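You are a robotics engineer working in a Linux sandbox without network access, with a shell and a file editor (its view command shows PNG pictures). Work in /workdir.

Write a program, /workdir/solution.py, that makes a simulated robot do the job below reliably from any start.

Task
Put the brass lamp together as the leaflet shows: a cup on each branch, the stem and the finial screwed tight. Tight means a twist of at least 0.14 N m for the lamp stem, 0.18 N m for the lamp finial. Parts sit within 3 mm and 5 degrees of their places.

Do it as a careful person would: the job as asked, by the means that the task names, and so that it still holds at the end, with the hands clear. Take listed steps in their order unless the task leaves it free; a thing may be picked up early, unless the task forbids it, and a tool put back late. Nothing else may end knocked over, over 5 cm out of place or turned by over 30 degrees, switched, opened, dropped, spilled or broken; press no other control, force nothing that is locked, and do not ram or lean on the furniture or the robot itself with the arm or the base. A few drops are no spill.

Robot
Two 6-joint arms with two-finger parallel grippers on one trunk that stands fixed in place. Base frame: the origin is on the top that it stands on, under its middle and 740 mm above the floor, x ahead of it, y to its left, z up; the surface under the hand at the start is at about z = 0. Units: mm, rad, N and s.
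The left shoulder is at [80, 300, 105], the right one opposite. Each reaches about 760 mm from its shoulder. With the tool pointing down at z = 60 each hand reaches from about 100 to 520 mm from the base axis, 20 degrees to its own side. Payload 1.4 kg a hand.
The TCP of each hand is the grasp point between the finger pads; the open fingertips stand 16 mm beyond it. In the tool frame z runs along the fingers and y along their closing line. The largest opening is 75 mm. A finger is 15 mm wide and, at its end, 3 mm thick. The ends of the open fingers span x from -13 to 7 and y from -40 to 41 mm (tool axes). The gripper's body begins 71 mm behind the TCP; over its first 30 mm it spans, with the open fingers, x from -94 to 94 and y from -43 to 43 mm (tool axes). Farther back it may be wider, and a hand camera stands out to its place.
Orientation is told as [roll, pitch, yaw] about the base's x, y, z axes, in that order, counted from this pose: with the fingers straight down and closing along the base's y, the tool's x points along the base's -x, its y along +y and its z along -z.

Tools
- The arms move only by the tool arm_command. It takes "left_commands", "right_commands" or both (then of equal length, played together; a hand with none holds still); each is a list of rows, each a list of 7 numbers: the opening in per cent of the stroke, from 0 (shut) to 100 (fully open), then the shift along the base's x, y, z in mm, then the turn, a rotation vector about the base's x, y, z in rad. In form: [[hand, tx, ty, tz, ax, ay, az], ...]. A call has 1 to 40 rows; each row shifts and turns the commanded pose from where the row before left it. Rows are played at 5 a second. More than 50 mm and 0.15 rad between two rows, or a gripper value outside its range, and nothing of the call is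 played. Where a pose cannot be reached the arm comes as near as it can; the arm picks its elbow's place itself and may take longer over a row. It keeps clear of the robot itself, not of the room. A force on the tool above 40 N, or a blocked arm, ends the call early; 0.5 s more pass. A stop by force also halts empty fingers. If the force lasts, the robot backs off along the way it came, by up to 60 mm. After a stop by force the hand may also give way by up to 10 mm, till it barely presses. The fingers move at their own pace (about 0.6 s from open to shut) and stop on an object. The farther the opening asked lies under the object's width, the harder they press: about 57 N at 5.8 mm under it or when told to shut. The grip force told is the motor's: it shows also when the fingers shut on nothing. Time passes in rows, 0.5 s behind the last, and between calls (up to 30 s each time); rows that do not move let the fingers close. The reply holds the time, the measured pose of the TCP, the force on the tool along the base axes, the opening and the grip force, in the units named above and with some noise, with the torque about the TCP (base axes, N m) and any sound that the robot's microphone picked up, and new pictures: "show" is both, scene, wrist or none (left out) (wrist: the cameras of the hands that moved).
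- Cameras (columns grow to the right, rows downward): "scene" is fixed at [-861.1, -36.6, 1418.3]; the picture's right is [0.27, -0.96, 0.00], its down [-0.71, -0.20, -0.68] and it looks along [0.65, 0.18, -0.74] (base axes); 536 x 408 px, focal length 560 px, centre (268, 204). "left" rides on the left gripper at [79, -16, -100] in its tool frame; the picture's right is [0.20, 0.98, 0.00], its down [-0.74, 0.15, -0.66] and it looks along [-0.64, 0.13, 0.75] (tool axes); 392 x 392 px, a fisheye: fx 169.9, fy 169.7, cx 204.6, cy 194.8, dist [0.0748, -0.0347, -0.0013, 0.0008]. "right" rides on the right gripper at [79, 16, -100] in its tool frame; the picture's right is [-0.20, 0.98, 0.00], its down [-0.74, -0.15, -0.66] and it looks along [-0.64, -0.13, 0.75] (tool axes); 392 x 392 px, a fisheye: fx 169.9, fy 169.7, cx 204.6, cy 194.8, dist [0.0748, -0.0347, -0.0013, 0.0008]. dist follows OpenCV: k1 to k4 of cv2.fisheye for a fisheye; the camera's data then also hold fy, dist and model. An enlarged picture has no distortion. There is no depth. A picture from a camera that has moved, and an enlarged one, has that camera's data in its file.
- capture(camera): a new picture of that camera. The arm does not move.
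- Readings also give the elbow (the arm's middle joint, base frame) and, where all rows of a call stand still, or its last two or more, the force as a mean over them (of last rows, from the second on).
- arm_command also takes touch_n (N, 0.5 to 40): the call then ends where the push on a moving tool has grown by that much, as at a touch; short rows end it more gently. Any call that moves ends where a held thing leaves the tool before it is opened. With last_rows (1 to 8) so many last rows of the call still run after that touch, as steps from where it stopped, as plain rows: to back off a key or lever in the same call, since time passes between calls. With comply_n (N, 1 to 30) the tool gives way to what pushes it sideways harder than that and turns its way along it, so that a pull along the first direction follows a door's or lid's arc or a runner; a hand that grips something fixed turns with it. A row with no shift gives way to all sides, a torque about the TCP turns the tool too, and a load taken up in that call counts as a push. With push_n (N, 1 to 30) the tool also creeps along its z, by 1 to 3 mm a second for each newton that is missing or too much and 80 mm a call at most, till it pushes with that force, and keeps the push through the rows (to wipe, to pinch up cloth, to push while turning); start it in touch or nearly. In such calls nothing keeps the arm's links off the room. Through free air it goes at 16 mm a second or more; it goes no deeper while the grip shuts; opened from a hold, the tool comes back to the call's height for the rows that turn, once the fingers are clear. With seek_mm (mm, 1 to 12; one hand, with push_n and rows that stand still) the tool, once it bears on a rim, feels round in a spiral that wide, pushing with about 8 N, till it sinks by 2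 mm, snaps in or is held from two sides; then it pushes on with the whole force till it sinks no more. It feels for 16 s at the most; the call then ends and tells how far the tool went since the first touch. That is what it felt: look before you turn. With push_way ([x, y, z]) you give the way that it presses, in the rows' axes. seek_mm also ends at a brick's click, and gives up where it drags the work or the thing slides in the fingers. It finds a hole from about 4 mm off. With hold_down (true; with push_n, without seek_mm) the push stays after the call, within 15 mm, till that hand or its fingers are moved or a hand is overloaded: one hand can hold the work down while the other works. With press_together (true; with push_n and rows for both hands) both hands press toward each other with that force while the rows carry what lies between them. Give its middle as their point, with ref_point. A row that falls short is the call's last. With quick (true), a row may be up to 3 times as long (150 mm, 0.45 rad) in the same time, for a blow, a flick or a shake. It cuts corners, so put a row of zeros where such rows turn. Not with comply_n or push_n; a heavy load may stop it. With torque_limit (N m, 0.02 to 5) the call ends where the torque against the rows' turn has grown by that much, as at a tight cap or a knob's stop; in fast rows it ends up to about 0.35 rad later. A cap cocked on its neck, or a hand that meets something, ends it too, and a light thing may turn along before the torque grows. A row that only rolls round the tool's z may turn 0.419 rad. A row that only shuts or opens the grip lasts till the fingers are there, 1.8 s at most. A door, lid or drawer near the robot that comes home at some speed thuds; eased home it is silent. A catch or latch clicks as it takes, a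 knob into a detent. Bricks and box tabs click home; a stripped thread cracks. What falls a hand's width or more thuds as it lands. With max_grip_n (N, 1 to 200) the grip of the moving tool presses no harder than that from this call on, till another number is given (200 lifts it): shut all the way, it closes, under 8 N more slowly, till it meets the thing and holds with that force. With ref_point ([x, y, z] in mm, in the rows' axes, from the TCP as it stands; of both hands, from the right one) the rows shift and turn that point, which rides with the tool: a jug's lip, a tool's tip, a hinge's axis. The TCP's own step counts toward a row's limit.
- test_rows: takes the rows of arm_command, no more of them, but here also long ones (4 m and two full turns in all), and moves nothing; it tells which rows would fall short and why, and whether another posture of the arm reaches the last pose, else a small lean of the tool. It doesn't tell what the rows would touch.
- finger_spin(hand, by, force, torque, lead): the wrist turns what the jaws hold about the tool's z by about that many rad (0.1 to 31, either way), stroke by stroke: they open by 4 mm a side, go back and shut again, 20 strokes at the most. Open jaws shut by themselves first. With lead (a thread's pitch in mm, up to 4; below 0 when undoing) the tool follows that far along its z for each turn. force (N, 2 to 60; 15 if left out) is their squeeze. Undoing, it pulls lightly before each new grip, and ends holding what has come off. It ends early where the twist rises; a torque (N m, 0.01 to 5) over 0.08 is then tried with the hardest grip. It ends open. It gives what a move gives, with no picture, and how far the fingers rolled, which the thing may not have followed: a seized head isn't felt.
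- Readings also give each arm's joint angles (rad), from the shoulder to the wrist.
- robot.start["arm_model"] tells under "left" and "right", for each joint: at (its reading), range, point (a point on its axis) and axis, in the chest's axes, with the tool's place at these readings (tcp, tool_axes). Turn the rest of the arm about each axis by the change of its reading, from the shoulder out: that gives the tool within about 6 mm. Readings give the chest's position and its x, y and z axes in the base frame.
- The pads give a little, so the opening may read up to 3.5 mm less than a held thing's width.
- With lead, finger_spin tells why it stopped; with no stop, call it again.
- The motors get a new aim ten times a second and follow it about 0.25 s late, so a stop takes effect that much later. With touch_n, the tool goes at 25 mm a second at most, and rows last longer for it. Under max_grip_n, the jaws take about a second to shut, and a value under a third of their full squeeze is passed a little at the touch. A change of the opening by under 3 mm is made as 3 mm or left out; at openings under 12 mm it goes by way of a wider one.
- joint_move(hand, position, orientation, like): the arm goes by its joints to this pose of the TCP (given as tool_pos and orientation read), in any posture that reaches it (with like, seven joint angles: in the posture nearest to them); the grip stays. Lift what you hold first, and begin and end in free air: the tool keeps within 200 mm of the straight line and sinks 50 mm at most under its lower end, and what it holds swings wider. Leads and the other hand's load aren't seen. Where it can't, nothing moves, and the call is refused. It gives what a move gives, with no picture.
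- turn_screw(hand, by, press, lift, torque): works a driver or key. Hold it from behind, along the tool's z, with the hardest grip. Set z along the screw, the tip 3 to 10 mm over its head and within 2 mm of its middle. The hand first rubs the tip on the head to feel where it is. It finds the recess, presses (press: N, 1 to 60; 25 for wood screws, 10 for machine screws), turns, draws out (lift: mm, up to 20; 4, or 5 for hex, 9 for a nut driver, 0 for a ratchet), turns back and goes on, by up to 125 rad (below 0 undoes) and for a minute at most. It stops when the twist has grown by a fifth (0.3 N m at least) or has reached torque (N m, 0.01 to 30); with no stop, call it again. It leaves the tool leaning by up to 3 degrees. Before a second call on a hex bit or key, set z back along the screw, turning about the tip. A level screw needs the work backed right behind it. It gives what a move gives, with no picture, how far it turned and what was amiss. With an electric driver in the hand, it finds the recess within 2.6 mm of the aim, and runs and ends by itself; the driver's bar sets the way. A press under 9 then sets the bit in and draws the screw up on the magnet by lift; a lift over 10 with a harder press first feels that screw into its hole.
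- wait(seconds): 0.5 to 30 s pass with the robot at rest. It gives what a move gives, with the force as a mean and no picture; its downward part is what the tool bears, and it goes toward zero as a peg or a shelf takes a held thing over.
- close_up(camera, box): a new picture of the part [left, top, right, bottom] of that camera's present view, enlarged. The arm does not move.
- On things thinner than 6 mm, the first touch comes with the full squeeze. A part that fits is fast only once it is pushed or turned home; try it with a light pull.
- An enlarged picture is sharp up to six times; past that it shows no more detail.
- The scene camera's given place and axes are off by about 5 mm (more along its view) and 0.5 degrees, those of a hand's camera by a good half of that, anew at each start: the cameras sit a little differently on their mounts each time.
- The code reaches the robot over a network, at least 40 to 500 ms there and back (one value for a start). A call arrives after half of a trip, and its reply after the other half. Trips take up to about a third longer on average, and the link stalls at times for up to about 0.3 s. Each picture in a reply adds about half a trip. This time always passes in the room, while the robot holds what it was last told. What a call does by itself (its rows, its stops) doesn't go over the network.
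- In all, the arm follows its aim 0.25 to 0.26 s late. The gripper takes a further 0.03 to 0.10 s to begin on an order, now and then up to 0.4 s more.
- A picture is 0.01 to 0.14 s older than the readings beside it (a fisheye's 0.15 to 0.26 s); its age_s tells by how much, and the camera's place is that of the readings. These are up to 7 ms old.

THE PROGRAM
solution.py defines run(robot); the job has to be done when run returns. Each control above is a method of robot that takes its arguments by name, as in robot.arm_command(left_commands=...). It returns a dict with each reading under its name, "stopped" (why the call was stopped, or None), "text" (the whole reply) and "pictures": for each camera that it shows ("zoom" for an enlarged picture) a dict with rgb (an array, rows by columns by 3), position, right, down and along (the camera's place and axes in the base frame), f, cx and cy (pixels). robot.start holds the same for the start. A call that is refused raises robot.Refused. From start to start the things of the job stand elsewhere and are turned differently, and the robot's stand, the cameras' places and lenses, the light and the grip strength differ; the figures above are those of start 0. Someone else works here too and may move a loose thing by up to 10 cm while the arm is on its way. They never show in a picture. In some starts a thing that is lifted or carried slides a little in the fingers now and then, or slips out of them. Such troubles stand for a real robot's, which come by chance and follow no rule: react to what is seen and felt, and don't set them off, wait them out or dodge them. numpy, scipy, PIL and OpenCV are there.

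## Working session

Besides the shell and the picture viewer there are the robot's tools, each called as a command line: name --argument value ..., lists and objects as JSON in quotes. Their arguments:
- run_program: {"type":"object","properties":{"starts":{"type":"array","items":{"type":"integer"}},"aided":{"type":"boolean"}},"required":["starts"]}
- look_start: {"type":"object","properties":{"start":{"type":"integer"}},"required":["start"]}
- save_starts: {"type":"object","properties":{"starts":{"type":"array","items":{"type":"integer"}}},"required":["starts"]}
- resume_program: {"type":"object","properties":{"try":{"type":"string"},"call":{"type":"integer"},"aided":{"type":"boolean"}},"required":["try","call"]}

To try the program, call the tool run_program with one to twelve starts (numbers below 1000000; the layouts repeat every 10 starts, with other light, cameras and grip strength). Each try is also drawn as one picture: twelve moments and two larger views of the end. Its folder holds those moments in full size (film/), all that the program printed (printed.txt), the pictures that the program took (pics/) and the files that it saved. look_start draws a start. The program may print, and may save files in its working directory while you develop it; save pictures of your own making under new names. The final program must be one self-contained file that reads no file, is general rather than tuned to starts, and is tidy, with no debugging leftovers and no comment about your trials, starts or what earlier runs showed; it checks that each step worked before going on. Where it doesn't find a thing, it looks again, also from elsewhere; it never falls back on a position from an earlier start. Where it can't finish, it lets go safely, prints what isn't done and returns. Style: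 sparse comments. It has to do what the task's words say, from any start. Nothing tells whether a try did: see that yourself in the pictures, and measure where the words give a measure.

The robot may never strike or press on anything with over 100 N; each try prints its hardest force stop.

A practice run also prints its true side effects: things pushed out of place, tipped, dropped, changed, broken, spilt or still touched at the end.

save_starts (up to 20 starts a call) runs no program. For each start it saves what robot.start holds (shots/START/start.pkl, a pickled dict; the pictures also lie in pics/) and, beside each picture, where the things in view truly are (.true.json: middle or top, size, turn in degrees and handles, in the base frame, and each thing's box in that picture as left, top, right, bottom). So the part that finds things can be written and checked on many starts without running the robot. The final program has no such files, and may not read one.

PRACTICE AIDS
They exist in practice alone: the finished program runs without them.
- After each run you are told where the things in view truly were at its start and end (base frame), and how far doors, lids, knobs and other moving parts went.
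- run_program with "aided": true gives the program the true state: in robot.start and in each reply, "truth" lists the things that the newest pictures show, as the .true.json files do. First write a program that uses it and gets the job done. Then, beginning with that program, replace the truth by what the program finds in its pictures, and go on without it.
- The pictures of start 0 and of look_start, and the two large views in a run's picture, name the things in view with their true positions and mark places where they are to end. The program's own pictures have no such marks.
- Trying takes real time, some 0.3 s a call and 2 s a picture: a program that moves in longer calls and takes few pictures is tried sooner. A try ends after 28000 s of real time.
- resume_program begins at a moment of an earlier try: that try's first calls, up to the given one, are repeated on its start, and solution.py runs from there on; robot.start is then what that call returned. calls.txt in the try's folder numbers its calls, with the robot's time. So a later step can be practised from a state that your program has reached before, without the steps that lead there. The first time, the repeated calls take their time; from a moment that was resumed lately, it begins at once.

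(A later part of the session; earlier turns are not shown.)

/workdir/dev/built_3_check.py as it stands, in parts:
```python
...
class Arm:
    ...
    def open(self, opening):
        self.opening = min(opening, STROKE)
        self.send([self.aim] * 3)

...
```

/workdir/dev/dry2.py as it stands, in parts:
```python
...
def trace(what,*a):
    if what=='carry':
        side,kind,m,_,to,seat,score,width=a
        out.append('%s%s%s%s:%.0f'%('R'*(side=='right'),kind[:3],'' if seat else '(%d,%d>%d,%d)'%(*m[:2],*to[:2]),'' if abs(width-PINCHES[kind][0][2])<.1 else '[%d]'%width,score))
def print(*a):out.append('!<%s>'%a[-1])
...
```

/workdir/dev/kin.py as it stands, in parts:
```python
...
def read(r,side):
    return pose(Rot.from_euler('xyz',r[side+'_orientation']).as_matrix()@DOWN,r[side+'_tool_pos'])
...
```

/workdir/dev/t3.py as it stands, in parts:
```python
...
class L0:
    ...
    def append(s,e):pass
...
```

```bash
cd /workdir; for s in 210 216 218; do echo == $s; grep -E " (twist|stroke) " runs/051_start$s/trace.txt | cut -c1-170 | awk '{printf "%s\n",$0}' | grep -v "^#[0-9]* stroke.*None" | head -60; done
```

```text
== 210
#649 stroke 112 stopped in row 23 (left hand): the torque grew by the amount asked; the commanded pose is now the measured one [ 0.03  0.13 -0.25] 28.0 [ 0.47 -0.04  0.  
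#651 twist 116 0.21 [-3.63  0.1  -0.89] 0.027 stem foot -49.0 stem 148.0 nial -32.0
#653 twist 119 0.21 [-3.06  0.39  0.91] 0.023 stem foot -49.0 stem 144.0 nial -32.0
#661 twist 4 0.36 [-0.03 -3.31  1.04] 0.021 stem foot -49.0 stem 143.0 nial -32.0
#663 twist 5 0.34 [-0.05 -2.68  1.12] 0.017 stem foot -49.0 stem 143.0 nial -32.0
#753 stroke 53 stopped in row 12 (left hand): the torque grew by the amount asked; the commanded pose is now the measured one [-0.17  0.08 -0.03] 27.6 [ 0.71 -0.69  0.  ]
#755 twist 56 0.64 [-0.06 -4.92  1.06] 0.03 stem foot -49.0 stem 143.0 nial -32.0
#757 twist 58 0.69 [-1.55 -4.66 -0.09] 0.033 stem foot -49.0 stem 143.0 nial -32.0
#1322 stroke 8 stopped in row 3 (right hand): the torque grew by the amount asked; the commanded pose is now the measured one [ 0.08 -0.09 -0.14] 25.0 [0.26 0.39 0.01]
#1324 twist 12 0.07 [4.31 3.78 1.71] 0.014 finial foot -49.0 stem 143.0 nial 107.0
#1326 twist 15 0.06 [4.16 3.47 1.09] 0.012 finial foot -49.0 stem 143.0 nial 104.0
#1328 twist 19 0.14 [4.68 1.34 1.99] 0.012 finial foot -49.0 stem 143.0 nial 101.0
#1330 twist 22 0.12 [4.9  2.43 1.91] 0.013 finial foot -49.0 stem 143.0 nial 97.0
#1332 twist 26 0.17 [4.56 1.49 1.68] 0.012 finial foot -49.0 stem 143.0 nial 94.0
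#1334 twist 29 0.18 [4.55 1.34 2.  ] 0.013 finial foot -49.0 stem 143.0 nial 92.0
#1336 twist 33 0.24 [4.6  1.35 2.55] 0.012 finial foot -49.0 stem 143.0 nial 89.0
#1338 twist 36 0.26 [4.73 0.97 1.63] 0.013 finial foot -49.0 stem 143.0 nial 87.0
#1340 twist 40 0.28 [4.25 1.81 1.01] 0.009 finial foot -49.0 stem 143.0 nial 86.0
#1342 twist 43 0.26 [4.36 2.56 0.06] 0.007 finial foot -49.0 stem 143.0 nial 86.0
#1344 twist 47 0.28 [5.26 4.27 0.14] 0.005 finial foot -49.0 stem 143.0 nial 85.0
#1437 stroke 67 stopped in row 15 (right hand): the torque grew by the amount asked; the commanded pose is now the measured one [-0.04 -0.02 -0.14] 24.8 [0.08 0.09 0.  ]
#1439 twist 71 0.27 [ 3.96  0.13 -0.98] 0.008 finial foot -49.0 stem 143.0 nial 87.0
#1441 twist 74 0.33 [3.95 1.25 1.07] 0.003 finial foot -49.0 stem 143.0 nial 86.0
#1443 twist 76 0.31 [ 3.55 -1.93 -3.21] 0.009 finial foot -49.0 stem 143.0 nial 86.0
#1445 twist 77 0.35 [ 4.55 -0.12 -0.99] 0.006 finial foot -49.0 stem 143.0 nial 85.0
== 216
#689 stroke 34 stopped in row 8 (left hand): the torque grew by the amount asked; the commanded pose is now the measured one [-0.16 -0.22 -0.21] 27.4 [0.17 0.03 0.  ]
#691 twist 37 0.18 [ 1.25 -4.13 -1.76] 0.018 stem foot -90.0 stem 151.0 nial 93.0
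#693 twist 41 0.17 [ 1.81 -3.92  0.2 ] 0.017 stem foot -90.0 stem 148.0 nial 93.0
#695 twist 44 0.37 [ 1.14 -4.44  0.59] 0.019 stem foot -90.0 stem 145.0 nial 93.0
#697 twist 46 0.46 [ 0.46 -4.5   0.25] 0.021 stem foot -90.0 stem 145.0 nial 93.0
#793 stroke 49 stopped in row 11 (left hand): the torque grew by the amount asked; the commanded pose is now the measured one [-0.1  -0.03 -0.22] 28.1 [ 0.49 -0.29  0.  ]
#795 twist 52 0.18 [-0.62 -3.68  1.55] 0.022 stem foot -90.0 stem 150.0 nial 93.0
#797 twist 56 0.17 [-1.45 -2.23  3.01] 0.018 stem foot -90.0 stem 147.0 nial 93.0
#799 twist 59 0.41 [ 0.01 -4.36  1.01] 0.023 stem foot -90.0 stem 145.0 nial 93.0
#801 twist 61 0.41 [-0.68 -3.78  1.22] 0.022 stem foot -90.0 stem 145.0 nial 93.0
#1132 stroke 109 stopped in row 23 (left hand): the torque grew by the amount asked; the commanded pose is now the measured one [ 0.15  0.02 -0.1 ] 24.8 [ 0.48 -0.21  0. 
#1140 twist 4 0.14 [-1.73 -4.08  2.84] 0.014 finial foot -90.0 stem 145.0 nial 40.0
#1142 twist 7 0.12 [-0.28 -3.31  2.58] 0.011 finial foot -90.0 stem 145.0 nial 37.0
#1144 twist 10 0.14 [-1.35 -2.64  0.95] 0.01 finial foot -90.0 stem 145.0 nial 35.0
#1146 twist 14 0.19 [-0.85 -2.57  1.92] 0.009 finial foot -90.0 stem 145.0 nial 32.0
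#1148 twist 18 0.17 [-3.5  -1.41  1.41] 0.009 finial foot -90.0 stem 145.0 nial 29.0
#1150 twist 21 0.26 [-2.46 -2.91  3.15] 0.012 finial foot -90.0 stem 145.0 nial 26.0
#1152 twist 24 0.24 [-2.59 -3.07  2.51] 0.013 finial foot -90.0 stem 145.0 nial 23.0
#1154 twist 28 0.3 [-2.56 -3.14  3.11] 0.014 finial foot -90.0 stem 145.0 nial 20.0
#1156 twist 31 0.35 [-0.46 -3.71  1.47] 0.01 finial foot -90.0 stem 145.0 nial 18.0
#1158 twist 33 0.32 [-1.24 -3.02  0.05] 0.01 finial foot -90.0 stem 145.0 nial 17.0
#1251 stroke 62 stopped in row 13 (left hand): the torque grew by the amount asked; the commanded pose is now the measured one [-0.09  0.01 -0.15] 24.8 [ 0.26 -0.2   0.  
#1253 twist 65 0.28 [-1.5  -2.99  0.35] 0.012 finial foot -90.0 stem 145.0 nial 18.0
#1255 twist 69 0.36 [-3.81 -0.96 -1.14] 0.017 finial foot -90.0 stem 145.0 nial 17.0
#1257 twist 70 0.31 [-0.69 -2.47  1.2 ] 0.008 finial foot -90.0 stem 145.0 nial 16.0
== 218
#674 stroke 35 stopped in row 8 (left hand): the torque grew by the amount asked; the commanded pose is now the measured one [-0.1  -0.18 -0.2 ] 27.4 [ 0.55 -0.08  0.01]
#676 twist 39 0.24 [-1.21 -2.77  3.62] 0.019 stem foot 137.0 stem 174.0 nial -2.0
#678 twist 42 0.18 [-0.78 -2.47  2.13] 0.017 stem foot 137.0 stem 171.0 nial -2.0
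#680 twist 46 0.32 [-0.41 -2.84  1.73] 0.02 stem foot 137.0 stem 169.0 nial -2.0
#682 twist 47 0.51 [ 1.8  -4.25  0.11] 0.029 stem foot 137.0 stem 169.0 nial -2.0
#774 stroke 51 stopped in row 11 (left hand): the torque grew by the amount asked; the commanded pose is now the measured one [-0.12 -0.09 -0.23] 28.1 [ 0.84 -0.33  0.  ]
#776 twist 55 0.21 [ 0.61 -2.19  1.44] 0.013 stem foot 137.0 stem 173.0 nial -2.0
#778 twist 58 0.23 [ 0.51 -2.96  2.92] 0.017 stem foot 137.0 stem 169.0 nial -2.0
#780 twist 62 0.39 [ 0.24 -3.45 -0.43] 0.02 stem foot 137.0 stem 169.0 nial -2.0
#782 twist 63 0.34 [-0.89 -2.4  -0.06] 0.015 stem foot 137.0 stem 169.0 nial -2.0
#1142 stroke 85 stopped in row 18 (left hand): the torque grew by the amount asked; the commanded pose is now the measured one [-0.02  0.16 -0.1 ] 24.8 [ 0.15 -0.08  0.  
#1144 twist 89 0.12 [ 0.39 -2.69  0.43] 0.003 finial foot 137.0 stem 169.0 nial 53.0
#1146 twist 92 0.17 [-1.4  -4.52  0.04] 0.012 finial foot 137.0 stem 169.0 nial 49.0
#1148 twist 96 0.17 [-1.2  -3.47  0.26] 0.009 finial foot 137.0 stem 169.0 nial 46.0
#1150 twist 99 0.17 [-1.98 -2.51  0.04] 0.01 finial foot 137.0 stem 169.0 nial 42.0
#1159 twist 4 0.18 [-0.25 -2.12  0.38] 0.004 finial foot 137.0 stem 169.0 nial 42.0
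#1161 twist 7 0.17 [ 0.17 -3.16  2.65] 0.006 finial foot 137.0 stem 169.0 nial 41.0
#1163 twist 10 0.13 [-0.31 -2.05  2.43] 0.005 finial foot 137.0 stem 169.0 nial 41.0
#1165 twist 14 0.2 [-1.94 -3.36  3.23] 0.009 finial foot 137.0 stem 169.0 nial 40.0
#1167 twist 18 0.12 [-2.25 -2.21  2.98] 0.007 finial foot 137.0 stem 169.0 nial 40.0
#1169 twist 21 0.01 [-1.92 -1.41  2.69] 0.005 finial foot 137.0 stem 169.0 nial 40.0
#1171 twist 24 0.08 [-0.09 -1.95  1.9 ] 0.007 finial foot 137.0 stem 169.0 nial 40.0
#1173 twist 28 0.16 [ 1.3  -2.73  2.44] 0.009 finial foot 137.0 stem 169.0 nial 40.0
#1175 twist 31 0.16 [ 1.11 -2.61  1.81] 0.008 finial foot 137.0 stem 169.0 nial 39.0
#1177 twist 35 0.2 [-0.47 -2.78  2.53] 0.009 finial foot 137.0 stem 169.0 nial 37.0
#1179 twist 38 0.27 [-0.2  -2.77  2.54] 0.009 finial foot 137.0 stem 169.0 nial 35.0
#1181 twist 42 0.24 [-0.42 -2.49  1.05] 0.007 finial foot 137.0 stem 169.0 nial 34.0
#1183 twist 45 0.27 [ 1.33 -3.2   1.68] 0.007 finial foot 137.0 stem 169.0 nial 33.0
#1185 twist 49 0.2 [-1.05 -1.94 -2.35] 0.005 finial foot 137.0 stem 168.0 nial 33.0
#1187 twist 52 0.16 [-0.43 -1.94 -1.24] 0.005 finial foot 137.0 stem 168.0 nial 33.0
#1189 twist 56 0.19 [-0.87 -2.07 -1.1 ] 0.008 finial foot 137.0 stem 168.0 nial 33.0
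#1283 stroke 68 stopped in row 15 (left hand): the torque grew by the amount asked; the commanded pose is now the measured one [-0.08  0.14 -0.31] 24.8 [0.17 0.02 0.  ]
#1285 twist 72 0.18 [-0.61 -4.73 -3.  ] 0.009 finial foot 137.0 stem 169.0 nial 34.0
#1287 twist 75 0.26 [-0.04 -5.49 -4.03] 0.011 finial foot 137.0 stem 169.0 nial 34.0
#1289 twist 79 0.21 [ 0.96 -5.5  -4.08] 0.005 finial foot 137.0 stem 168.0 nial 33.0
#1291 twist 82 0.19 [ 1.27 -6.78 -5.38] 0.008 finial foot 137.0 stem 168.0 nial 33.0
#1293 twist 86 0.16 [ 1.2  -5.47 -5.16] 0.006 finial foot 137.0 stem 168.0 nial 32.0
#1295 twist 89 0.2 [-1.42 -3.27  0.07] 0.012 finial foot 137.0 stem 168.0 nial 32.0
#1297 twist 93 0.13 [-1.37 -2.57  0.19] 0.012 finial foot 137.0 stem 168.0 nial 32.0
#1299 twist 96 0.15 [-2.45 -1.41  0.27] 0.015 finial foot 137.0 stem 168.0 nial 32.0
#1307 twist 4 0.19 [ 0.71 -3.48  0.66] 0.008 finial foot 137.0 stem 168.0 nial 31.0
#1309 twist 7 0.23 [ 1.09 -1.27 -1.63] 0.004 finial foot 137.0 stem 168.0 nial 31.0
#1311 twist 10 0.23 [ 0.59 -2.78 -0.22] 0.004 finial foot 137.0 stem 168.0 nial 31.0
#1313 twist 14 0.27 [ 1.28 -3.16  0.32] 0.003 finial foot 137.0 stem 168.0 nial 30.0
#1315 twist 18 0.22 [ 3.88 -3.2  -0.02] 0.006 finial foot 137.0 stem 168.0 nial 30.0
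#1317 twist 21 0.19 [ 3.65 -2.68  0.04] 0.008 finial foot 137.0 stem 168.0 nial 29.0
#1319 twist 24 0.06 [ 1.05 -1.89  1.28] 0.003 finial foot 137.0 stem 168.0 nial 29.0
#1321 twist 28 0.04 [ 2.61 -2.44  0.19] 0.006 finial foot 137.0 stem 168.0 nial 29.0
#1323 twist 31 0.08 [ 2.74 -2.19  1.04] 0.004 finial foot 137.0 stem 168.0 nial 29.0
#1325 twist 35 0.11 [ 2.77 -2.7  -0.74] 0.003 finial foot 137.0 stem 168.0 nial 29.0
#1327 twist 38 0.24 [ 4.15 -3.64 -0.06] 0.004 finial foot 137.0 stem 168.0 nial 29.0
#1329 twist 42 0.24 [ 3.86 -4.75 -1.97] 0.003 finial foot 136.0 stem 168.0 nial 29.0
#1331 twist 45 0.31 [ 2.78 -3.67 -0.41] 0.002 finial foot 136.0 stem 168.0 nial 28.0
```

```bash
cd /workdir && for s in 210 216 218; do echo == $s; grep -E "UNDO finial" runs/051_start$s/trace.txt | cut -c1-170 | awk 'NR%2==1' | head -16;  grep -E " stroke " runs/051_start$s/trace.txt | tail -22 | cut -c1-60,120-200 | awk '{print}' | tail -12; done
```

```text
== 210
#1364 UNDO finial start -0.113 {'foot': -49.0, 'stem': 143.0, 'finial': 85.0}
#1368 UNDO finial 4 -0.114 {'foot': -49.0, 'stem': 146.0, 'finial': 89.0}
#1372 UNDO finial 8 -0.148 {'foot': -49.0, 'stem': 150.0, 'finial': 93.0}
#1376 UNDO finial 12 -0.11 {'foot': -49.0, 'stem': 153.0, 'finial': 97.0}
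#1380 UNDO finial 16 -0.111 {'foot': -49.0, 'stem': 157.0, 'finial': 101.0}
#1384 UNDO finial 20 -0.122 {'foot': -49.0, 'stem': 161.0, 'finial': 105.0}
#1388 UNDO finial 24 -0.102 {'foot': -49.0, 'stem': 165.0, 'finial': 109.0}
#1392 UNDO finial 28 -0.083 {'foot': -49.0, 'stem': 169.0, 'finial': 113.0}
#1396 UNDO finial 32 -0.084 {'foot': -49.0, 'stem': 173.0, 'finial': 118.0}
#1400 UNDO finial 36 -0.095 {'foot': -49.0, 'stem': 177.0, 'finial': 122.0}
#1404 UNDO finial 40 -0.077 {'foot': -49.0, 'stem': -178.0, 'finial': 126.0}
#1408 UNDO finial 44 -0.087 {'foot': -49.0, 'stem': -174.0, 'finial': 130.0}
#1412 UNDO finial 48 -0.096 {'foot': -49.0, 'stem': -170.0, 'finial': 134.0}
#1416 UNDO finial 52 -0.082 {'foot': -49.0, 'stem': -166.0, 'finial': 138.0}
#1420 UNDO finial 56 -0.084 {'foot': -49.0, 'stem': -162.0, 'finial': 143.0}
#1249 stroke 109 None [-0.09 -0.06  0.04] 25.0 [0.23 4.24 0.
#1256 stroke 110 None [-0.06 -0.01  0.05] 24.8 [0.23 3.84 0.
#1263 stroke 109 None [-0.04  0.09  0.1 ] 24.8 [0.24 3.45 0.
#1270 stroke 109 None [-0.1   0.04  0.05] 25.0 [0.24 3.03 0.
#1277 stroke 109 None [ 0.05 -0.05  0.06] 24.8 [0.25 2.61 0.
#1284 stroke 109 None [-0.1  -0.05  0.04] 25.0 [0.25 2.22 0.
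#1292 stroke 110 None [ 0.04 -0.06  0.06] 24.8 [0.26 1.88 0.
#1300 stroke 109 None [-0.09  0.15  0.1 ] 24.8 [0.26 1.57 0.
#1307 stroke 109 None [-0.07 -0.03  0.02] 24.8 [0.26 1.24 0.
#1314 stroke 109 None [ 0.09 -0.01  0.15] 24.8 [0.27 0.76 0.
#1322 stroke 8 stopped in row 3 (right hand): the torque greed one [ 0.08 -0.09 -0.14] 25.0 [0.26 0.39 0.01]
#1437 stroke 67 stopped in row 15 (right hand): the torque gured one [-0.04 -0.02 -0.14] 24.8 [0.08 0.09 0.  ]
== 216
#1177 UNDO finial start -0.052 {'foot': -90.0, 'stem': 145.0, 'finial': 17.0}
#1181 UNDO finial 4 -0.168 {'foot': -90.0, 'stem': 148.0, 'finial': 21.0}
#1185 UNDO finial 8 -0.157 {'foot': -90.0, 'stem': 152.0, 'finial': 24.0}
#1189 UNDO finial 12 -0.14 {'foot': -90.0, 'stem': 156.0, 'finial': 29.0}
#1193 UNDO finial 16 -0.159 {'foot': -90.0, 'stem': 160.0, 'finial': 33.0}
#1197 UNDO finial 20 -0.071 {'foot': -90.0, 'stem': 164.0, 'finial': 37.0}
#1201 UNDO finial 24 -0.108 {'foot': -90.0, 'stem': 168.0, 'finial': 42.0}
#1205 UNDO finial 28 -0.105 {'foot': -90.0, 'stem': 172.0, 'finial': 46.0}
#1209 UNDO finial 32 -0.061 {'foot': -90.0, 'stem': 177.0, 'finial': 51.0}
#1213 UNDO finial 36 -0.06 {'foot': -90.0, 'stem': -179.0, 'finial': 55.0}
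#1217 UNDO finial 40 -0.019 {'foot': -90.0, 'stem': -175.0, 'finial': 59.0}
#1221 UNDO finial 44 -0.022 {'foot': -90.0, 'stem': -171.0, 'finial': 63.0}
#1225 UNDO finial 48 -0.035 {'foot': -90.0, 'stem': -167.0, 'finial': 67.0}
#1229 UNDO finial 52 0.013 {'foot': -90.0, 'stem': -163.0, 'finial': 71.0}
#1233 UNDO finial 56 -0.071 {'foot': -90.0, 'stem': -159.0, 'finial': 75.0}
#1054 stroke 110 None [-0.1  -0.04  0.01] 24.8 [0.33 3.58 0.
#1062 stroke 110 None [0.01 0.12 0.  ] 25.1 [0.37 3.12 0.  ]
#1070 stroke 110 None [-0.08 -0.15  0.01] 24.8 [0.36 2.8  0.
#1078 stroke 110 None [-0.15 -0.16  0.  ] 25.1 [0.4  2.39 0.
#1086 stroke 110 None [-0.03  0.06 -0.04] 25.1 [0.42 2.04 0.
#1094 stroke 109 None [0.13 0.01 0.  ] 25.1 [0.47 1.66 0.  ]
#1101 stroke 110 None [ 0.03 -0.04 -0.02] 25.1 [0.5 1.1 0. ]
#1108 stroke 110 None [ 0.   -0.05  0.01] 24.8 [0.49 0.76 0.
#1116 stroke 110 None [-0.12  0.2   0.04] 24.8 [0.51 0.32 0.
#1124 stroke 110 None [-0.01 -0.04  0.02] 24.8 [ 0.53 -0.01 
#1132 stroke 109 stopped in row 23 (left hand): the torque gured one [ 0.15  0.02 -0.1 ] 24.8 [ 0.48 -0.21  0.  ]
#1251 stroke 62 stopped in row 13 (left hand): the torque grred one [-0.09  0.01 -0.15] 24.8 [ 0.26 -0.2   0.  ]
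== 218
#1209 UNDO finial start -0.009 {'foot': 137.0, 'stem': 169.0, 'finial': 33.0}
#1213 UNDO finial 4 -0.155 {'foot': 137.0, 'stem': 171.0, 'finial': 36.0}
#1217 UNDO finial 8 -0.164 {'foot': 137.0, 'stem': 175.0, 'finial': 40.0}
#1221 UNDO finial 12 -0.114 {'foot': 137.0, 'stem': 178.0, 'finial': 44.0}
#1225 UNDO finial 16 -0.155 {'foot': 137.0, 'stem': -178.0, 'finial': 48.0}
#1229 UNDO finial 20 -0.094 {'foot': 137.0, 'stem': -173.0, 'finial': 53.0}
#1233 UNDO finial 24 -0.095 {'foot': 137.0, 'stem': -170.0, 'finial': 56.0}
#1237 UNDO finial 28 -0.094 {'foot': 137.0, 'stem': -165.0, 'finial': 61.0}
#1241 UNDO finial 32 -0.045 {'foot': 137.0, 'stem': -161.0, 'finial': 65.0}
#1245 UNDO finial 36 -0.067 {'foot': 137.0, 'stem': -157.0, 'finial': 70.0}
#1249 UNDO finial 40 -0.09 {'foot': 137.0, 'stem': -152.0, 'finial': 74.0}
#1253 UNDO finial 44 -0.096 {'foot': 137.0, 'stem': -148.0, 'finial': 78.0}
#1257 UNDO finial 48 -0.088 {'foot': 137.0, 'stem': -144.0, 'finial': 82.0}
#1261 UNDO finial 52 -0.064 {'foot': 137.0, 'stem': -140.0, 'finial': 87.0}
#1265 UNDO finial 56 -0.108 {'foot': 137.0, 'stem': -135.0, 'finial': 91.0}
#1066 stroke 100 None [0.06 0.14 0.08] 25.6 [0.58 3.62 0.  ]
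#1074 stroke 100 None [0.18 0.04 0.03] 24.8 [0.48 3.26 0.  ]
#1081 stroke 100 None [0.03 0.03 0.  ] 25.2 [0.38 2.8  0.  ]
#1088 stroke 100 None [0.05 0.04 0.03] 25.6 [0.47 2.46 0.  ]
#1095 stroke 99 None [ 0.07  0.04 -0.01] 25.6 [0.43 2.2  0. 
#1102 stroke 100 None [-0.03  0.   -0.01] 24.8 [0.44 1.88 0.
#1110 stroke 100 None [ 0.07 -0.05  0.01] 25.2 [0.51 1.56 0.
#1118 stroke 100 None [0.07 0.05 0.06] 25.6 [0.39 1.03 0.  ]
#1126 stroke 99 None [0.07 0.18 0.02] 25.6 [0.24 0.59 0.  ]
#1134 stroke 100 None [0.08 0.04 0.01] 25.2 [0.18 0.3  0.  ]
#1142 stroke 85 stopped in row 18 (left hand): the torque grred one [-0.02  0.16 -0.1 ] 24.8 [ 0.15 -0.08  0.  ]
#1283 stroke 68 stopped in row 15 (left hand): the torque grred one [-0.08  0.14 -0.31] 24.8 [0.17 0.02 0.  ]
```

```bash
cd /workdir && python - <<'E'
import re,glob,ast
import numpy as np
for f in sorted(glob.glob('runs/051_*/trace.txt')):
    L=open(f).read().split('\n');A=[];B=[];U=[]
    for l in L:
        m=re.match(r'#\d+ twist (\d+) (\S+) .*? finial foot (\S+) stem (\S+) nial (\S+)',l)
        if m:(B if U else A).append((float(m[2]),float(m[5])-float(m[4]),int(m[1])))
        m=re.match(r'#\d+ UNDO finial (\S+) (\S+) (\{.*\})',l)
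        if m:
            y=ast.literal_eval(m[3])
            if 'finial' in y and 'stem' in y:U.append(y['finial']-y['stem'])
    if not B:print(f,'no data');continue
    e=B[-1][1];w=lambda x:(x-e+180)%360-180
    print(f[9:17]);print('  1st',' '.join('%.2f@%d'%(t,w(y)) for t,y,_ in A));print('  undo rel',[int(w(u)) for u in U[:30:3]]);print('  2nd',' '.join('%.2f@%d'%(t,w(y)) for t,y,_ in B))
E
```

```text
start210
  1st 0.07@22 0.06@19 0.14@16 0.12@12 0.17@9 0.18@7 0.24@4 0.26@2 0.28@1 0.26@1 0.28@0
  undo rel [0, 1, 2, 2, 2, 2, 3, 2, 2, 2]
  2nd 0.27@2 0.33@1 0.31@1 0.35@0
start211
  1st 0.10@18 0.16@14 0.11@14 0.11@14 -0.03@14 0.18@14 0.18@13 0.17@10 0.26@8 0.23@5 0.30@3 0.25@2 0.33@1
  undo rel [1, 1, 2, 3, 3, 3, 3, 3, 3, 3]
  2nd 0.27@3 0.37@1 0.44@1 0.32@0
start213
  1st 0.09@21 0.13@18 0.08@15 0.16@13 0.16@10 0.22@7 0.17@4 0.28@2 0.27@0 0.28@0
  undo rel [0, 0, 1, 2, 1, 2, 2, 2, 2, 3]
  2nd 0.33@1 0.34@1 0.33@0
start214
  1st 0.10@22 0.12@19 0.11@16 0.19@13 0.22@11 0.20@8 0.24@7 0.09@7 0.14@7 0.14@7 0.12@7 -0.02@7 -0.01@7 0.22@6 0.34@5 0.29@4 0.29@2
  undo rel [2, 2, 3, 3, 4, 4, 4, 4, 4, 4]
  2nd 0.23@3 0.32@2 0.27@2 0.19@1 0.28@1 0.31@0
start216
  1st 0.14@24 0.12@21 0.14@19 0.19@16 0.17@13 0.26@10 0.24@7 0.30@4 0.35@2 0.32@1
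  undo rel [1, 1, 2, 2, 3, 3, 3, 3, 3, 3]
  2nd 0.28@2 0.36@1 0.31@0
start217
  1st 0.14@20 0.11@16 0.14@16 0.07@16 0.12@16 0.16@16 0.21@15 0.18@12 0.20@9 0.27@6 0.32@3 0.34@2
  undo rel [2, 3, 3, 3, 4, 4, 3, 4, 4, 4]
  2nd 0.25@3 0.28@1 0.31@0 0.35@0
start218
  1st 0.12@24 0.17@20 0.17@17 0.17@13 0.18@13 0.17@12 0.13@12 0.20@11 0.12@11 0.01@11 0.08@11 0.16@11 0.16@10 0.20@8 0.27@6 0.24@5 0.27@4 0.20@5 0.16@5 0.19@5
  undo rel [4, 5, 6, 6, 6, 6, 7, 7, 6, 7]
  2nd 0.18@5 0.26@5 0.21@5 0.19@5 0.16@4 0.20@4 0.13@4 0.15@4 0.19@3 0.23@3 0.23@3 0.27@2 0.22@2 0.19@1 0.06@1 0.04@1 0.08@1 0.11@1 0.24@1 0.24@1 0.31@0
start219
  1st 0.11@26 0.10@23 0.15@20 0.11@17 0.16@15 0.17@12 0.22@9 0.25@6 0.30@4 0.26@4 0.25@3 0.31@3
  undo rel [3, 3, 3, 4, 4, 4, 4, 5, 4, 4]
  2nd 0.19@4 0.15@4 0.16@3 0.15@3 0.01@3 0.04@3 0.23@3 0.26@3 0.23@2 0.24@2 0.17@1 0.14@1 0.15@1 0.13@1 0.15@1 0.02@1 0.01@1 0.21@0 0.25@0 0.26@0
```

```bash
cd /workdir && python - <<'E'
import re,glob,ast
import numpy as np
for f in sorted(glob.glob('runs/04[89]_*/trace.txt')):
    L=open(f).read().split('\n');A=[]
    for l in L:
        m=re.match(r'#\d+ twist (\d+) (\S+) .*? finial foot (\S+) stem (\S+) nial (\S+)',l)
        if m:A.append((float(m[2]),float(m[5])-float(m[4]),int(m[1])))
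    if not A:print(f,'no data');continue
    e=A[-1][1];w=lambda x:(x-e+180)%360-180
    print(f[14:17],' '.join('%.2f@%d'%(t,w(y)) for t,y,_ in A[-22:]).replace('0.','.'))
E
```

```text
170 .08@26 .09@23 .08@21 .11@19 .12@17 .11@14 .23@10 .19@7 .19@5 .27@2 .29@1 .28@0
171 .08@20 .14@17 .10@14 .14@11 .15@8 .23@5 .29@2 .31@1 .28@0
172 .12@22 .16@19 .15@16 .17@14 .21@11 .23@8 .24@5 .31@3 .31@1 .35@0
173 .09@23 .13@19 .20@16 .10@14 .22@11 .24@9 .26@6 .30@3 .34@1 .27@0
174 .07@23 .09@20 .15@16 .18@13 .17@10 .20@7 .22@4 .25@2 .30@1 .35@0 .30@0
175 .12@18 .14@15 .16@11 .16@8 .24@6 .23@3 .21@3 .12@3 .12@3 .09@3 .06@3 .17@3 .27@2 .26@2 .27@0
runs/048_start176/trace.txt no data
177 .09@26 .14@24 .06@23 .07@23 .10@20 .12@17 .14@13 .19@10 .19@6 .28@3 .37@1 .30@0
178 .13@13 .13@11 .11@11 .13@10 .11@10 .12@10 -.02@10 -.01@10 .14@10 .19@9 .18@6 .25@4 .25@2 .28@1 .25@1 .23@0 .17@0 .17@0 .12@0
179 .12@20 .08@18 .16@15 .16@12 .21@9 .21@7 .20@5 .23@4 .19@4 .19@4 .17@4 .13@3 .11@3 .17@3 .25@3 .29@2 .31@0
176 .14@24 .11@20 .10@18 .16@15 .21@12 .24@9 .28@6 .25@3 .31@1 .33@0
180 .09@20 .12@17 .11@13 .12@12 -.03@12 .13@12 .18@10 .19@8 .23@5 .25@2 .37@0 .37@0
181 .07@26 .06@25 .01@22 .07@19 .13@16 .15@13 .21@10 .20@7 .22@4 .28@2 .27@1 .32@0
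182 .08@20 .13@16 .12@13 .20@10 .18@7 .29@5 .30@1 .30@0
183 .16@22 .15@19 .14@17 .12@14 .17@11 .24@8 .25@5 .26@3 .35@1 .31@0
184 .14@21 .13@19 .11@18 .10@18 .07@18 .13@17 .15@14 .16@11 .16@8 .28@5 .24@3 .28@2 .17@1 .20@1 .15@1 .11@1 .08@1 .11@1 .21@0 .37@0
185 .13@18 .11@15 .12@12 .14@9 .13@6 .10@6 .11@6 .00@6 -.02@6 .19@6 .26@5 .22@2 .26@0 .30@0 .28@0
186 .06@25 .07@23 .08@19 .07@16 .18@13 .20@10 .26@7 .22@5 .33@2 .32@1 .34@0
187 .16@19 .17@16 .11@13 .08@13 -.11@13 .09@13 .09@12 .17@9 .23@6 .28@3 .36@1 .33@0
188 .06@20 .14@17 .15@14 .15@12 .15@11 .14@11 .18@11 .19@10 -.09@10 -.03@10 .17@10 .21@9 .21@6 .08@3 .39@1 .27@1 .28@0
189 .16@19 .22@16 .17@13 .15@9 .21@6 .22@3 .21@2 .15@2 .12@2 .10@2 .11@2 .13@2 .24@2 .30@1 .29@1 .28@0
196 .05@26 .13@22 .10@20 .15@18 .15@15 .13@12 .21@9 .20@6 .26@4 .43@1 .35@1 .37@0
```

```bash
cd /workdir && grep -l "blocked" runs/0[345]*/trace.txt runs/0[45]*/printed.txt 2>/dev/null; grep -h "blocked" runs/0[345]*/trace.txt | grep Trouble | cut -c1-140; sed -n '/^# -* the robot.s build/,/^# -* what is believed/p' solution.py; sed -n '/^class Space/,/^# -* moving about/p' solution.py
```

```text
runs/031_start57/trace.txt
runs/051_start213/trace.txt
runs/051_start213/printed.txt
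#1027 Trouble: stopped in row 1 (left hand): the arm was blocked (forearm on something outside); the commanded pose is now the measured one
# ---------------------------------------------------------------- the robot's build

SIDES = {'left': 1, 'right': -1}
DOWN = np.diag([-1., 1., -1.])
LOW = np.array([-2.583, -1.536, .53, -1.536, .33, -2.059])
HIGH = np.array([2.583, 2.059, 3.054, 1.536, 2.81, 2.059])
AXES = (2, 1, 1, 1, 0, 2)
ZEROS = np.array([0, 0, 1, 1, 1, 0]) * np.pi / 2
LINKS = np.array([(0, 0, 0), (20, 0, 0), (0, 0, 264), (245, 0, 60), (0, 0, -74), (0, 0, 0)])
TOOL = pose(DOWN, (-44, 0, -166.3))
STROKE = 75.


def chain(base, q):
    """The frames of the six links and the tool, for any array of joint angles."""
    q = np.asarray(q, float) - ZEROS
    c, s, T, frames = np.cos(q), np.sin(q), base, []
    for k, axis in enumerate(AXES):
        step = np.zeros(q.shape[:-1] + (4, 4))
        i, j = (axis + 1) % 3, (axis + 2) % 3
        step[..., axis, axis] = step[..., 3, 3] = 1
        step[..., i, i] = step[..., j, j] = c[..., k]
        step[..., j, i], step[..., i, j], step[..., :3, 3] = s[..., k], -s[..., k], LINKS[k]
        frames.append(T := T @ step)
    return np.stack(frames + [T @ TOOL], -3)


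def joint_axes(frames):
    return np.stack([frames[..., k, :3, axis] for k, axis in enumerate(AXES)], -2)


def joint_steps(frames):
    """The turns of the joints that shift the tool by a millimetre along x, y and z."""
    axes = joint_axes(frames)
    J = np.concatenate([np.cross(axes, frames[..., 6:, :3, 3] - frames[..., :6, :3, 3]) / 1000, axes], -1)
    return np.linalg.solve(J @ np.swapaxes(J, -1, -2) + .015 ** 2 * np.eye(6), J[..., :3]) / 1000


def solve(base, T):
    """Joint angles for any array of tool poses; nan where out of reach."""
    W = inv(base) @ T @ inv(TOOL)
    x, y, z = np.moveaxis(W[..., :3, 3], -1, 0)
    turn = np.arctan2(y, x)
    c, s = np.cos(turn)[..., None], np.sin(turn)[..., None]
    ahead, aside = c * W[..., 0, :3] + s * W[..., 1, :3], c * W[..., 1, :3] - s * W[..., 0, :3]
    pitch = np.arctan2(ahead[..., 2], W[..., 2, 2])
    u, v = np.hypot(x, y) - 20 + 74 * np.sin(pitch), z + 74 * np.cos(pitch)
    forearm = np.hypot(245, 60)
    k = (u * u + v * v - 264 ** 2 - forearm ** 2) / (2 * 264 * forearm)
    bend = np.arccos(np.where(np.abs(k) < 1, k, np.nan))
    q1 = np.arctan2(u, v) - np.arctan2(forearm * np.sin(bend), 264 + forearm * k)
    q2 = bend + np.arctan2(60, 245)
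    return np.stack([turn, q1, q2, pitch + np.pi - q1 - q2, np.arccos(np.clip(aside[..., 2], -1, 1)),
                     np.arctan2(aside[..., 0], aside[..., 1])], -1)


def leeway(q):
    """How far the joints are from their stops."""
    return np.nan_to_num(np.minimum(q - LOW, HIGH - q).min(-1), nan=-9)


def beads(a, b, radius, gap=None):
    """A row of balls (x, y, z, radius) from a to b."""
    n = int(np.ceil(norm(np.subtract(b, a)) / (gap or radius))) + 1
    return np.c_[np.linspace(a, b, n), np.full(n, radius)]


def finger_balls():
    rows = []
    for z in (14.5, 12, 9, 5.5, 1.5, -3, -8, -14, -21, -29, -38, -50):
        r = np.interp(z, (-52, -10, 16), (10.5, 3.3, 1.5))
        back = np.interp(z, (-50, -40, -28, -10, 4), (-92, -53, -37, -20, -7.3))
        y = .04 * (16 - z) + r
        rows.append(beads((7.3 - r, y, z), (min(back + r, 7.3 - r), y, z), r, 1.5 * r + .5))
    return np.vstack(rows)


FINGER = finger_balls()
PALM = np.vstack([beads((-84, y, -71), (-2, y, -71), 12, 14) for y in (-30, -15, 0, 15, 30)]
                 + [beads((-44, 0, -100), (-44, 0, -165), 32, 22), beads((-80, -10, -92), (-80, 10, -92), 16)])
LIMBS = {0: beads((0, 0, -90), (12, 0, 0), 45, 30),
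         1: np.vstack([beads((0, 0, 50), (0, 0, 220), 35, 28), beads((0, -14, 264), (0, 14, 264), 44)]),
         2: np.vstack([beads((20, 0, 55), (190, 0, 60), 34, 28), beads((245, -10, 60), (245, 10, 60), 38)]),
         3: np.vstack([beads((50, 0, -74), (66, 0, -74), 37), beads((20, 0, -25), (50, 0, -45), 30)])}
PLINTH = beads((0, -77, -68), (0, 77, -68), 40, 20)
MAST = np.vstack([beads((0, 0, 10), (-5, 0, 50), 56), beads((-5, 0, 85), (-155, 0, 560), 30, 24), beads((-155, 0, 560), (-155, 0, 720), 40)])


def hand_balls(opening, eye):
    """The fingers, the palm and the camera on its stalk, in the tool's frame."""
    finger = FINGER + [0, opening / 2, 0, 0]
    stalk = np.array([-10, 0, -114, 8]) + np.arange(9)[:, None] / 8 * np.r_[eye + [16, 0, 107], 0]
    stalk[-1, 3] = 17
    return np.vstack([finger, finger * [1, -1, 1, 1], PALM, stalk])


def moved(T, balls):
    """Balls carried by any array of poses."""
    centres = balls[:, :3] @ np.swapaxes(T[..., :3, :3], -1, -2) + T[..., None, :3, 3]
    return np.concatenate([centres, np.broadcast_to(balls[:, 3:], centres.shape[:-1] + (1,))], -1)


class Balls:
    """Balls as something that blocks the view."""

    def __init__(self, balls):
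        self.balls = balls

    def hides(self, eye, points):
        c, d = self.balls[:, :3] - eye, points - eye
        length = norm(d)[:, None]
        along = np.clip(unit(d) @ c.T, 0, length)
        miss = (c * c).sum(1) - 2 * along * (unit(d) @ c.T) + along ** 2
        return ((miss < self.balls[:, 3] ** 2) & (along < length) & (norm(c) > self.balls[:, 3] + 12)).any(1)


# ---------------------------------------------------------------- what is believed about poses
class Space:
    """Tells how far an arm, with what it holds, stays clear of the rest."""

    def __init__(self, world, arm, without=(), extra=()):
        self.arm, self.planes, self.failed, self.blamed, self.shy = arm, world.planes, world.failed, world.blamed, 0
        things = [t for t in world.things if t not in without and t is not arm.held]
        self.parts = cKDTree(np.vstack([apply(t.T, SURFACE[t.kind]) for t in things] + list(extra) + [[0, 0, -999]]))
        self.props = cKDTree(np.vstack(world.props + [[0, 0, -999]]))
        other = world.other(arm)
        rest = moved(other.frames(other.q)[0], LIMBS[0]) if other in without else other.balls(other.q, other.width)
        self.balls = np.vstack([rest + [0, 0, 0, 14], moved(other.told_base, PLINTH) + [0, 0, 0, 6], MAST])

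    def gap(self, balls, far=30.):
        """The clearance of any array of sets of balls, up to far."""
        centres, radii = balls[..., :3], balls[..., 3]
        gaps = np.minimum(centres[..., 2] - radii + np.where((radii > 0) & (radii < 4), 4, 1.5), far)
        for plane in self.planes:
            gaps = np.minimum(gaps, centres @ plane[:3] + plane[3] - radii)
        for group in (radii < 6, radii >= 6):
            if group.any():
                reach = radii[group].max() + far
                for tree, doubt in ((self.parts, 0), (self.props, 4)):
                    d = tree.query(centres[group], distance_upper_bound=reach + doubt)[0]
                    gaps[group] = np.minimum(gaps[group], d - radii[group] - doubt)
        flat = centres.reshape(-1, 3)
        low, high = flat.min(0) - 50 - far, flat.max(0) + 50 + far
        near = self.balls[((self.balls[:, :3] + self.balls[:, 3:] > low) & (self.balls[:, :3] - self.balls[:, 3:] < high)).all(1)]
        if len(near):
            d = cdist(flat, near[:, :3]) - near[:, 3]
            gaps = np.minimum(gaps, d.min(1).reshape(radii.shape) - radii - 8)
        return gaps.min(-1)

    def clearance(self, q, opening, cargo=None, far=30.):
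        """The clearance at joint readings q; cargo are balls in the tool's frame."""
        arm, q = self.arm, np.atleast_2d(q)
        frames = arm.frames(q)
        hand = hand_balls(opening, arm.mount[:3, 3])
        balls = moved(frames[:, 6], hand if cargo is None else np.vstack([hand, cargo]))
        limbs = {k: moved(frames[:, k], b) for k, b in LIMBS.items()}
        gaps = self.gap(np.concatenate([balls, limbs[1], limbs[2], limbs[3]], 1), far)
        coarse = np.concatenate([balls[:, :2 * len(FINGER):7], balls[:, 2 * len(FINGER):len(hand)], balls[:, len(hand)::9]], 1)
        coarse = coarse[:, coarse[0, :, 3] < 30]
        # the robot keeps a margin of its own round its body
        fixed = np.vstack([MAST[:8], moved(arm.told_base, PLINTH)])
        own = [limbs[0], limbs[1], limbs[2][:, :-2], np.broadcast_to(fixed, (len(q), *fixed.shape))]
        own = np.concatenate([b + [0, 0, 0, m + self.shy] for b, m in zip(own, (26, 14, 5, 14))], 1)
        d = norm(coarse[:, :, None, :3] - own[:, None, :, :3]) - coarse[:, :, None, 3] - own[:, None, :, 3]
        return np.minimum(gaps, 4 * d.min((1, 2)))


def cargo_of(thing, grip):
    return moved(grip, CARGO[thing.kind])


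def waypoints(arm, ends, rng):
    """Joint readings above, behind and between the two ends of a move."""
    poses = []
    for _ in range(260):
        share = rng.choice([0, 1, rng.random()])
        T = arm.frames(ends[0] + share * (ends[1] - ends[0]))[6]
        out, size = unit((T[:3, 3] - arm.base.T[:3, 3]) * [1, 1, 0]), rng.uniform(.1, 1)
        turn = rot(np.cross(out, EZ) * rng.uniform(0, size) + rng.normal(size=3) * .15 * size)
        step = EZ * rng.uniform(100, 240) - out * rng.uniform(-40, 160) + rng.normal(size=3) * 50
        poses.append(pose(turn @ T[:3, :3], T[:3, 3] + size * step))
    for T in arm.frames(ends)[:, 6]:
        poses += [shift(*d * way) @ T for d in (20, 45, 80) for way in (EZ, -T[:3, 2], unit(EZ - T[:3, 2]))]
    lifted = [q + [0, -back, back - up, up / 2, 0, 0] for q in ends for back, up in ((.15, .1), (.3, .25), (.55, .45))]
    stray = ends[rng.integers(2, size=60)] + rng.normal(size=(60, 6)) * [.4, .3, .3, .4, .3, .5] - [0, .3, 0, 0, 0, 0]
    q = np.vstack([arm.joints(np.array(poses), 0), np.clip(np.vstack([lifted, stray]), LOW + .05, HIGH - .05)])
    return q[leeway(q) > .02]


def find_path(space, start, goal, opening, cargo):
    """A list of joint readings from start to goal that keeps clear, or None."""
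    ends, rng = np.array([start, goal]), np.random.default_rng()

    def height(q):
        balls = moved(space.arm.frames(q)[:, 6], hand_balls(opening, space.arm.mount[:3, 3]))
        return (balls[..., 2] - balls[..., 3]).min(1)

    tight, low = space.clearance(ends, opening, cargo) - .5, height(ends) - 2

    def usable(q, margin):
        away = np.abs(q[:, None] - ends).max(2)
        need = np.minimum((tight + 3 * margin * np.maximum(away - .03, 0)).min(1), margin)
        floor = np.minimum((low + 12 * margin * np.maximum(away - .12, 0)).min(1), 62)
        return (height(q) >= floor) & (space.clearance(q, opening, cargo, margin) >= need)

    def free(a, b, margin):
        q = densify(np.array([a, b]), .035)
        return all(usable(q[k::4], margin).all() for k in (2, 0, 1, 3) if k < len(q))

    def way_out(q):
        for _ in range(9):
            steps = q + unit(rng.normal(size=(40, 6))) * [.07, .07, .09, .14, .14, .14]
            gaps = space.clearance(steps, opening, cargo, 32)
            best = np.argmax(gaps + .1 * np.minimum(height(steps), 90) - 99 * (leeway(steps) < 0))
            yield (q := steps[best])
            if gaps[best] > 30:
                break

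    if free(start, goal, 14):
        return [start, goal]
    for margin in (14, 11, 7):
        q = waypoints(space.arm, ends, rng)
        q = np.vstack([ends, *way_out(start), *way_out(goal)] + [part[usable(part, margin + 3)] for part in np.array_split(q, 8)])
        cost, excess = norm((q[:, None] - q) * [1.3, 1.3, 1, .6, .5, .3]), np.maximum(height(q) - low.max() - 30, 0)
        cost = cost + .4 * cost ** 2 + .1 + .002 * (excess[:, None] + excess)
        cost[0, 1] = cost[1, 0] = np.inf
        checked = set()
        for _ in range(150):
            before, path = dijkstra(cost, indices=0, return_predecessors=True)[1], [1]
            while before[path[0]] >= 0:
                path.insert(0, before[path[0]])
            if path[0] != 0:
                break
            for a, b in set(zip(path, path[1:])) - checked:
                if not free(q[a], q[b], margin):
                    alike = np.exp(-(norm(q - q[a])[:, None] ** 2 + norm(q - q[b]) ** 2) / .2)
                    cost += .3 * (alike + alike.T)
                    cost[a, b] = cost[b, a] = np.inf
                    break
                checked.add((a, b))
            else:
                for k in path[1:-1]:
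                    if free(q[path[path.index(k) - 1]], q[path[path.index(k) + 1]], margin + 2):
                        path.remove(k)
                return list(q[path])


# ---------------------------------------------------------------- moving about
```

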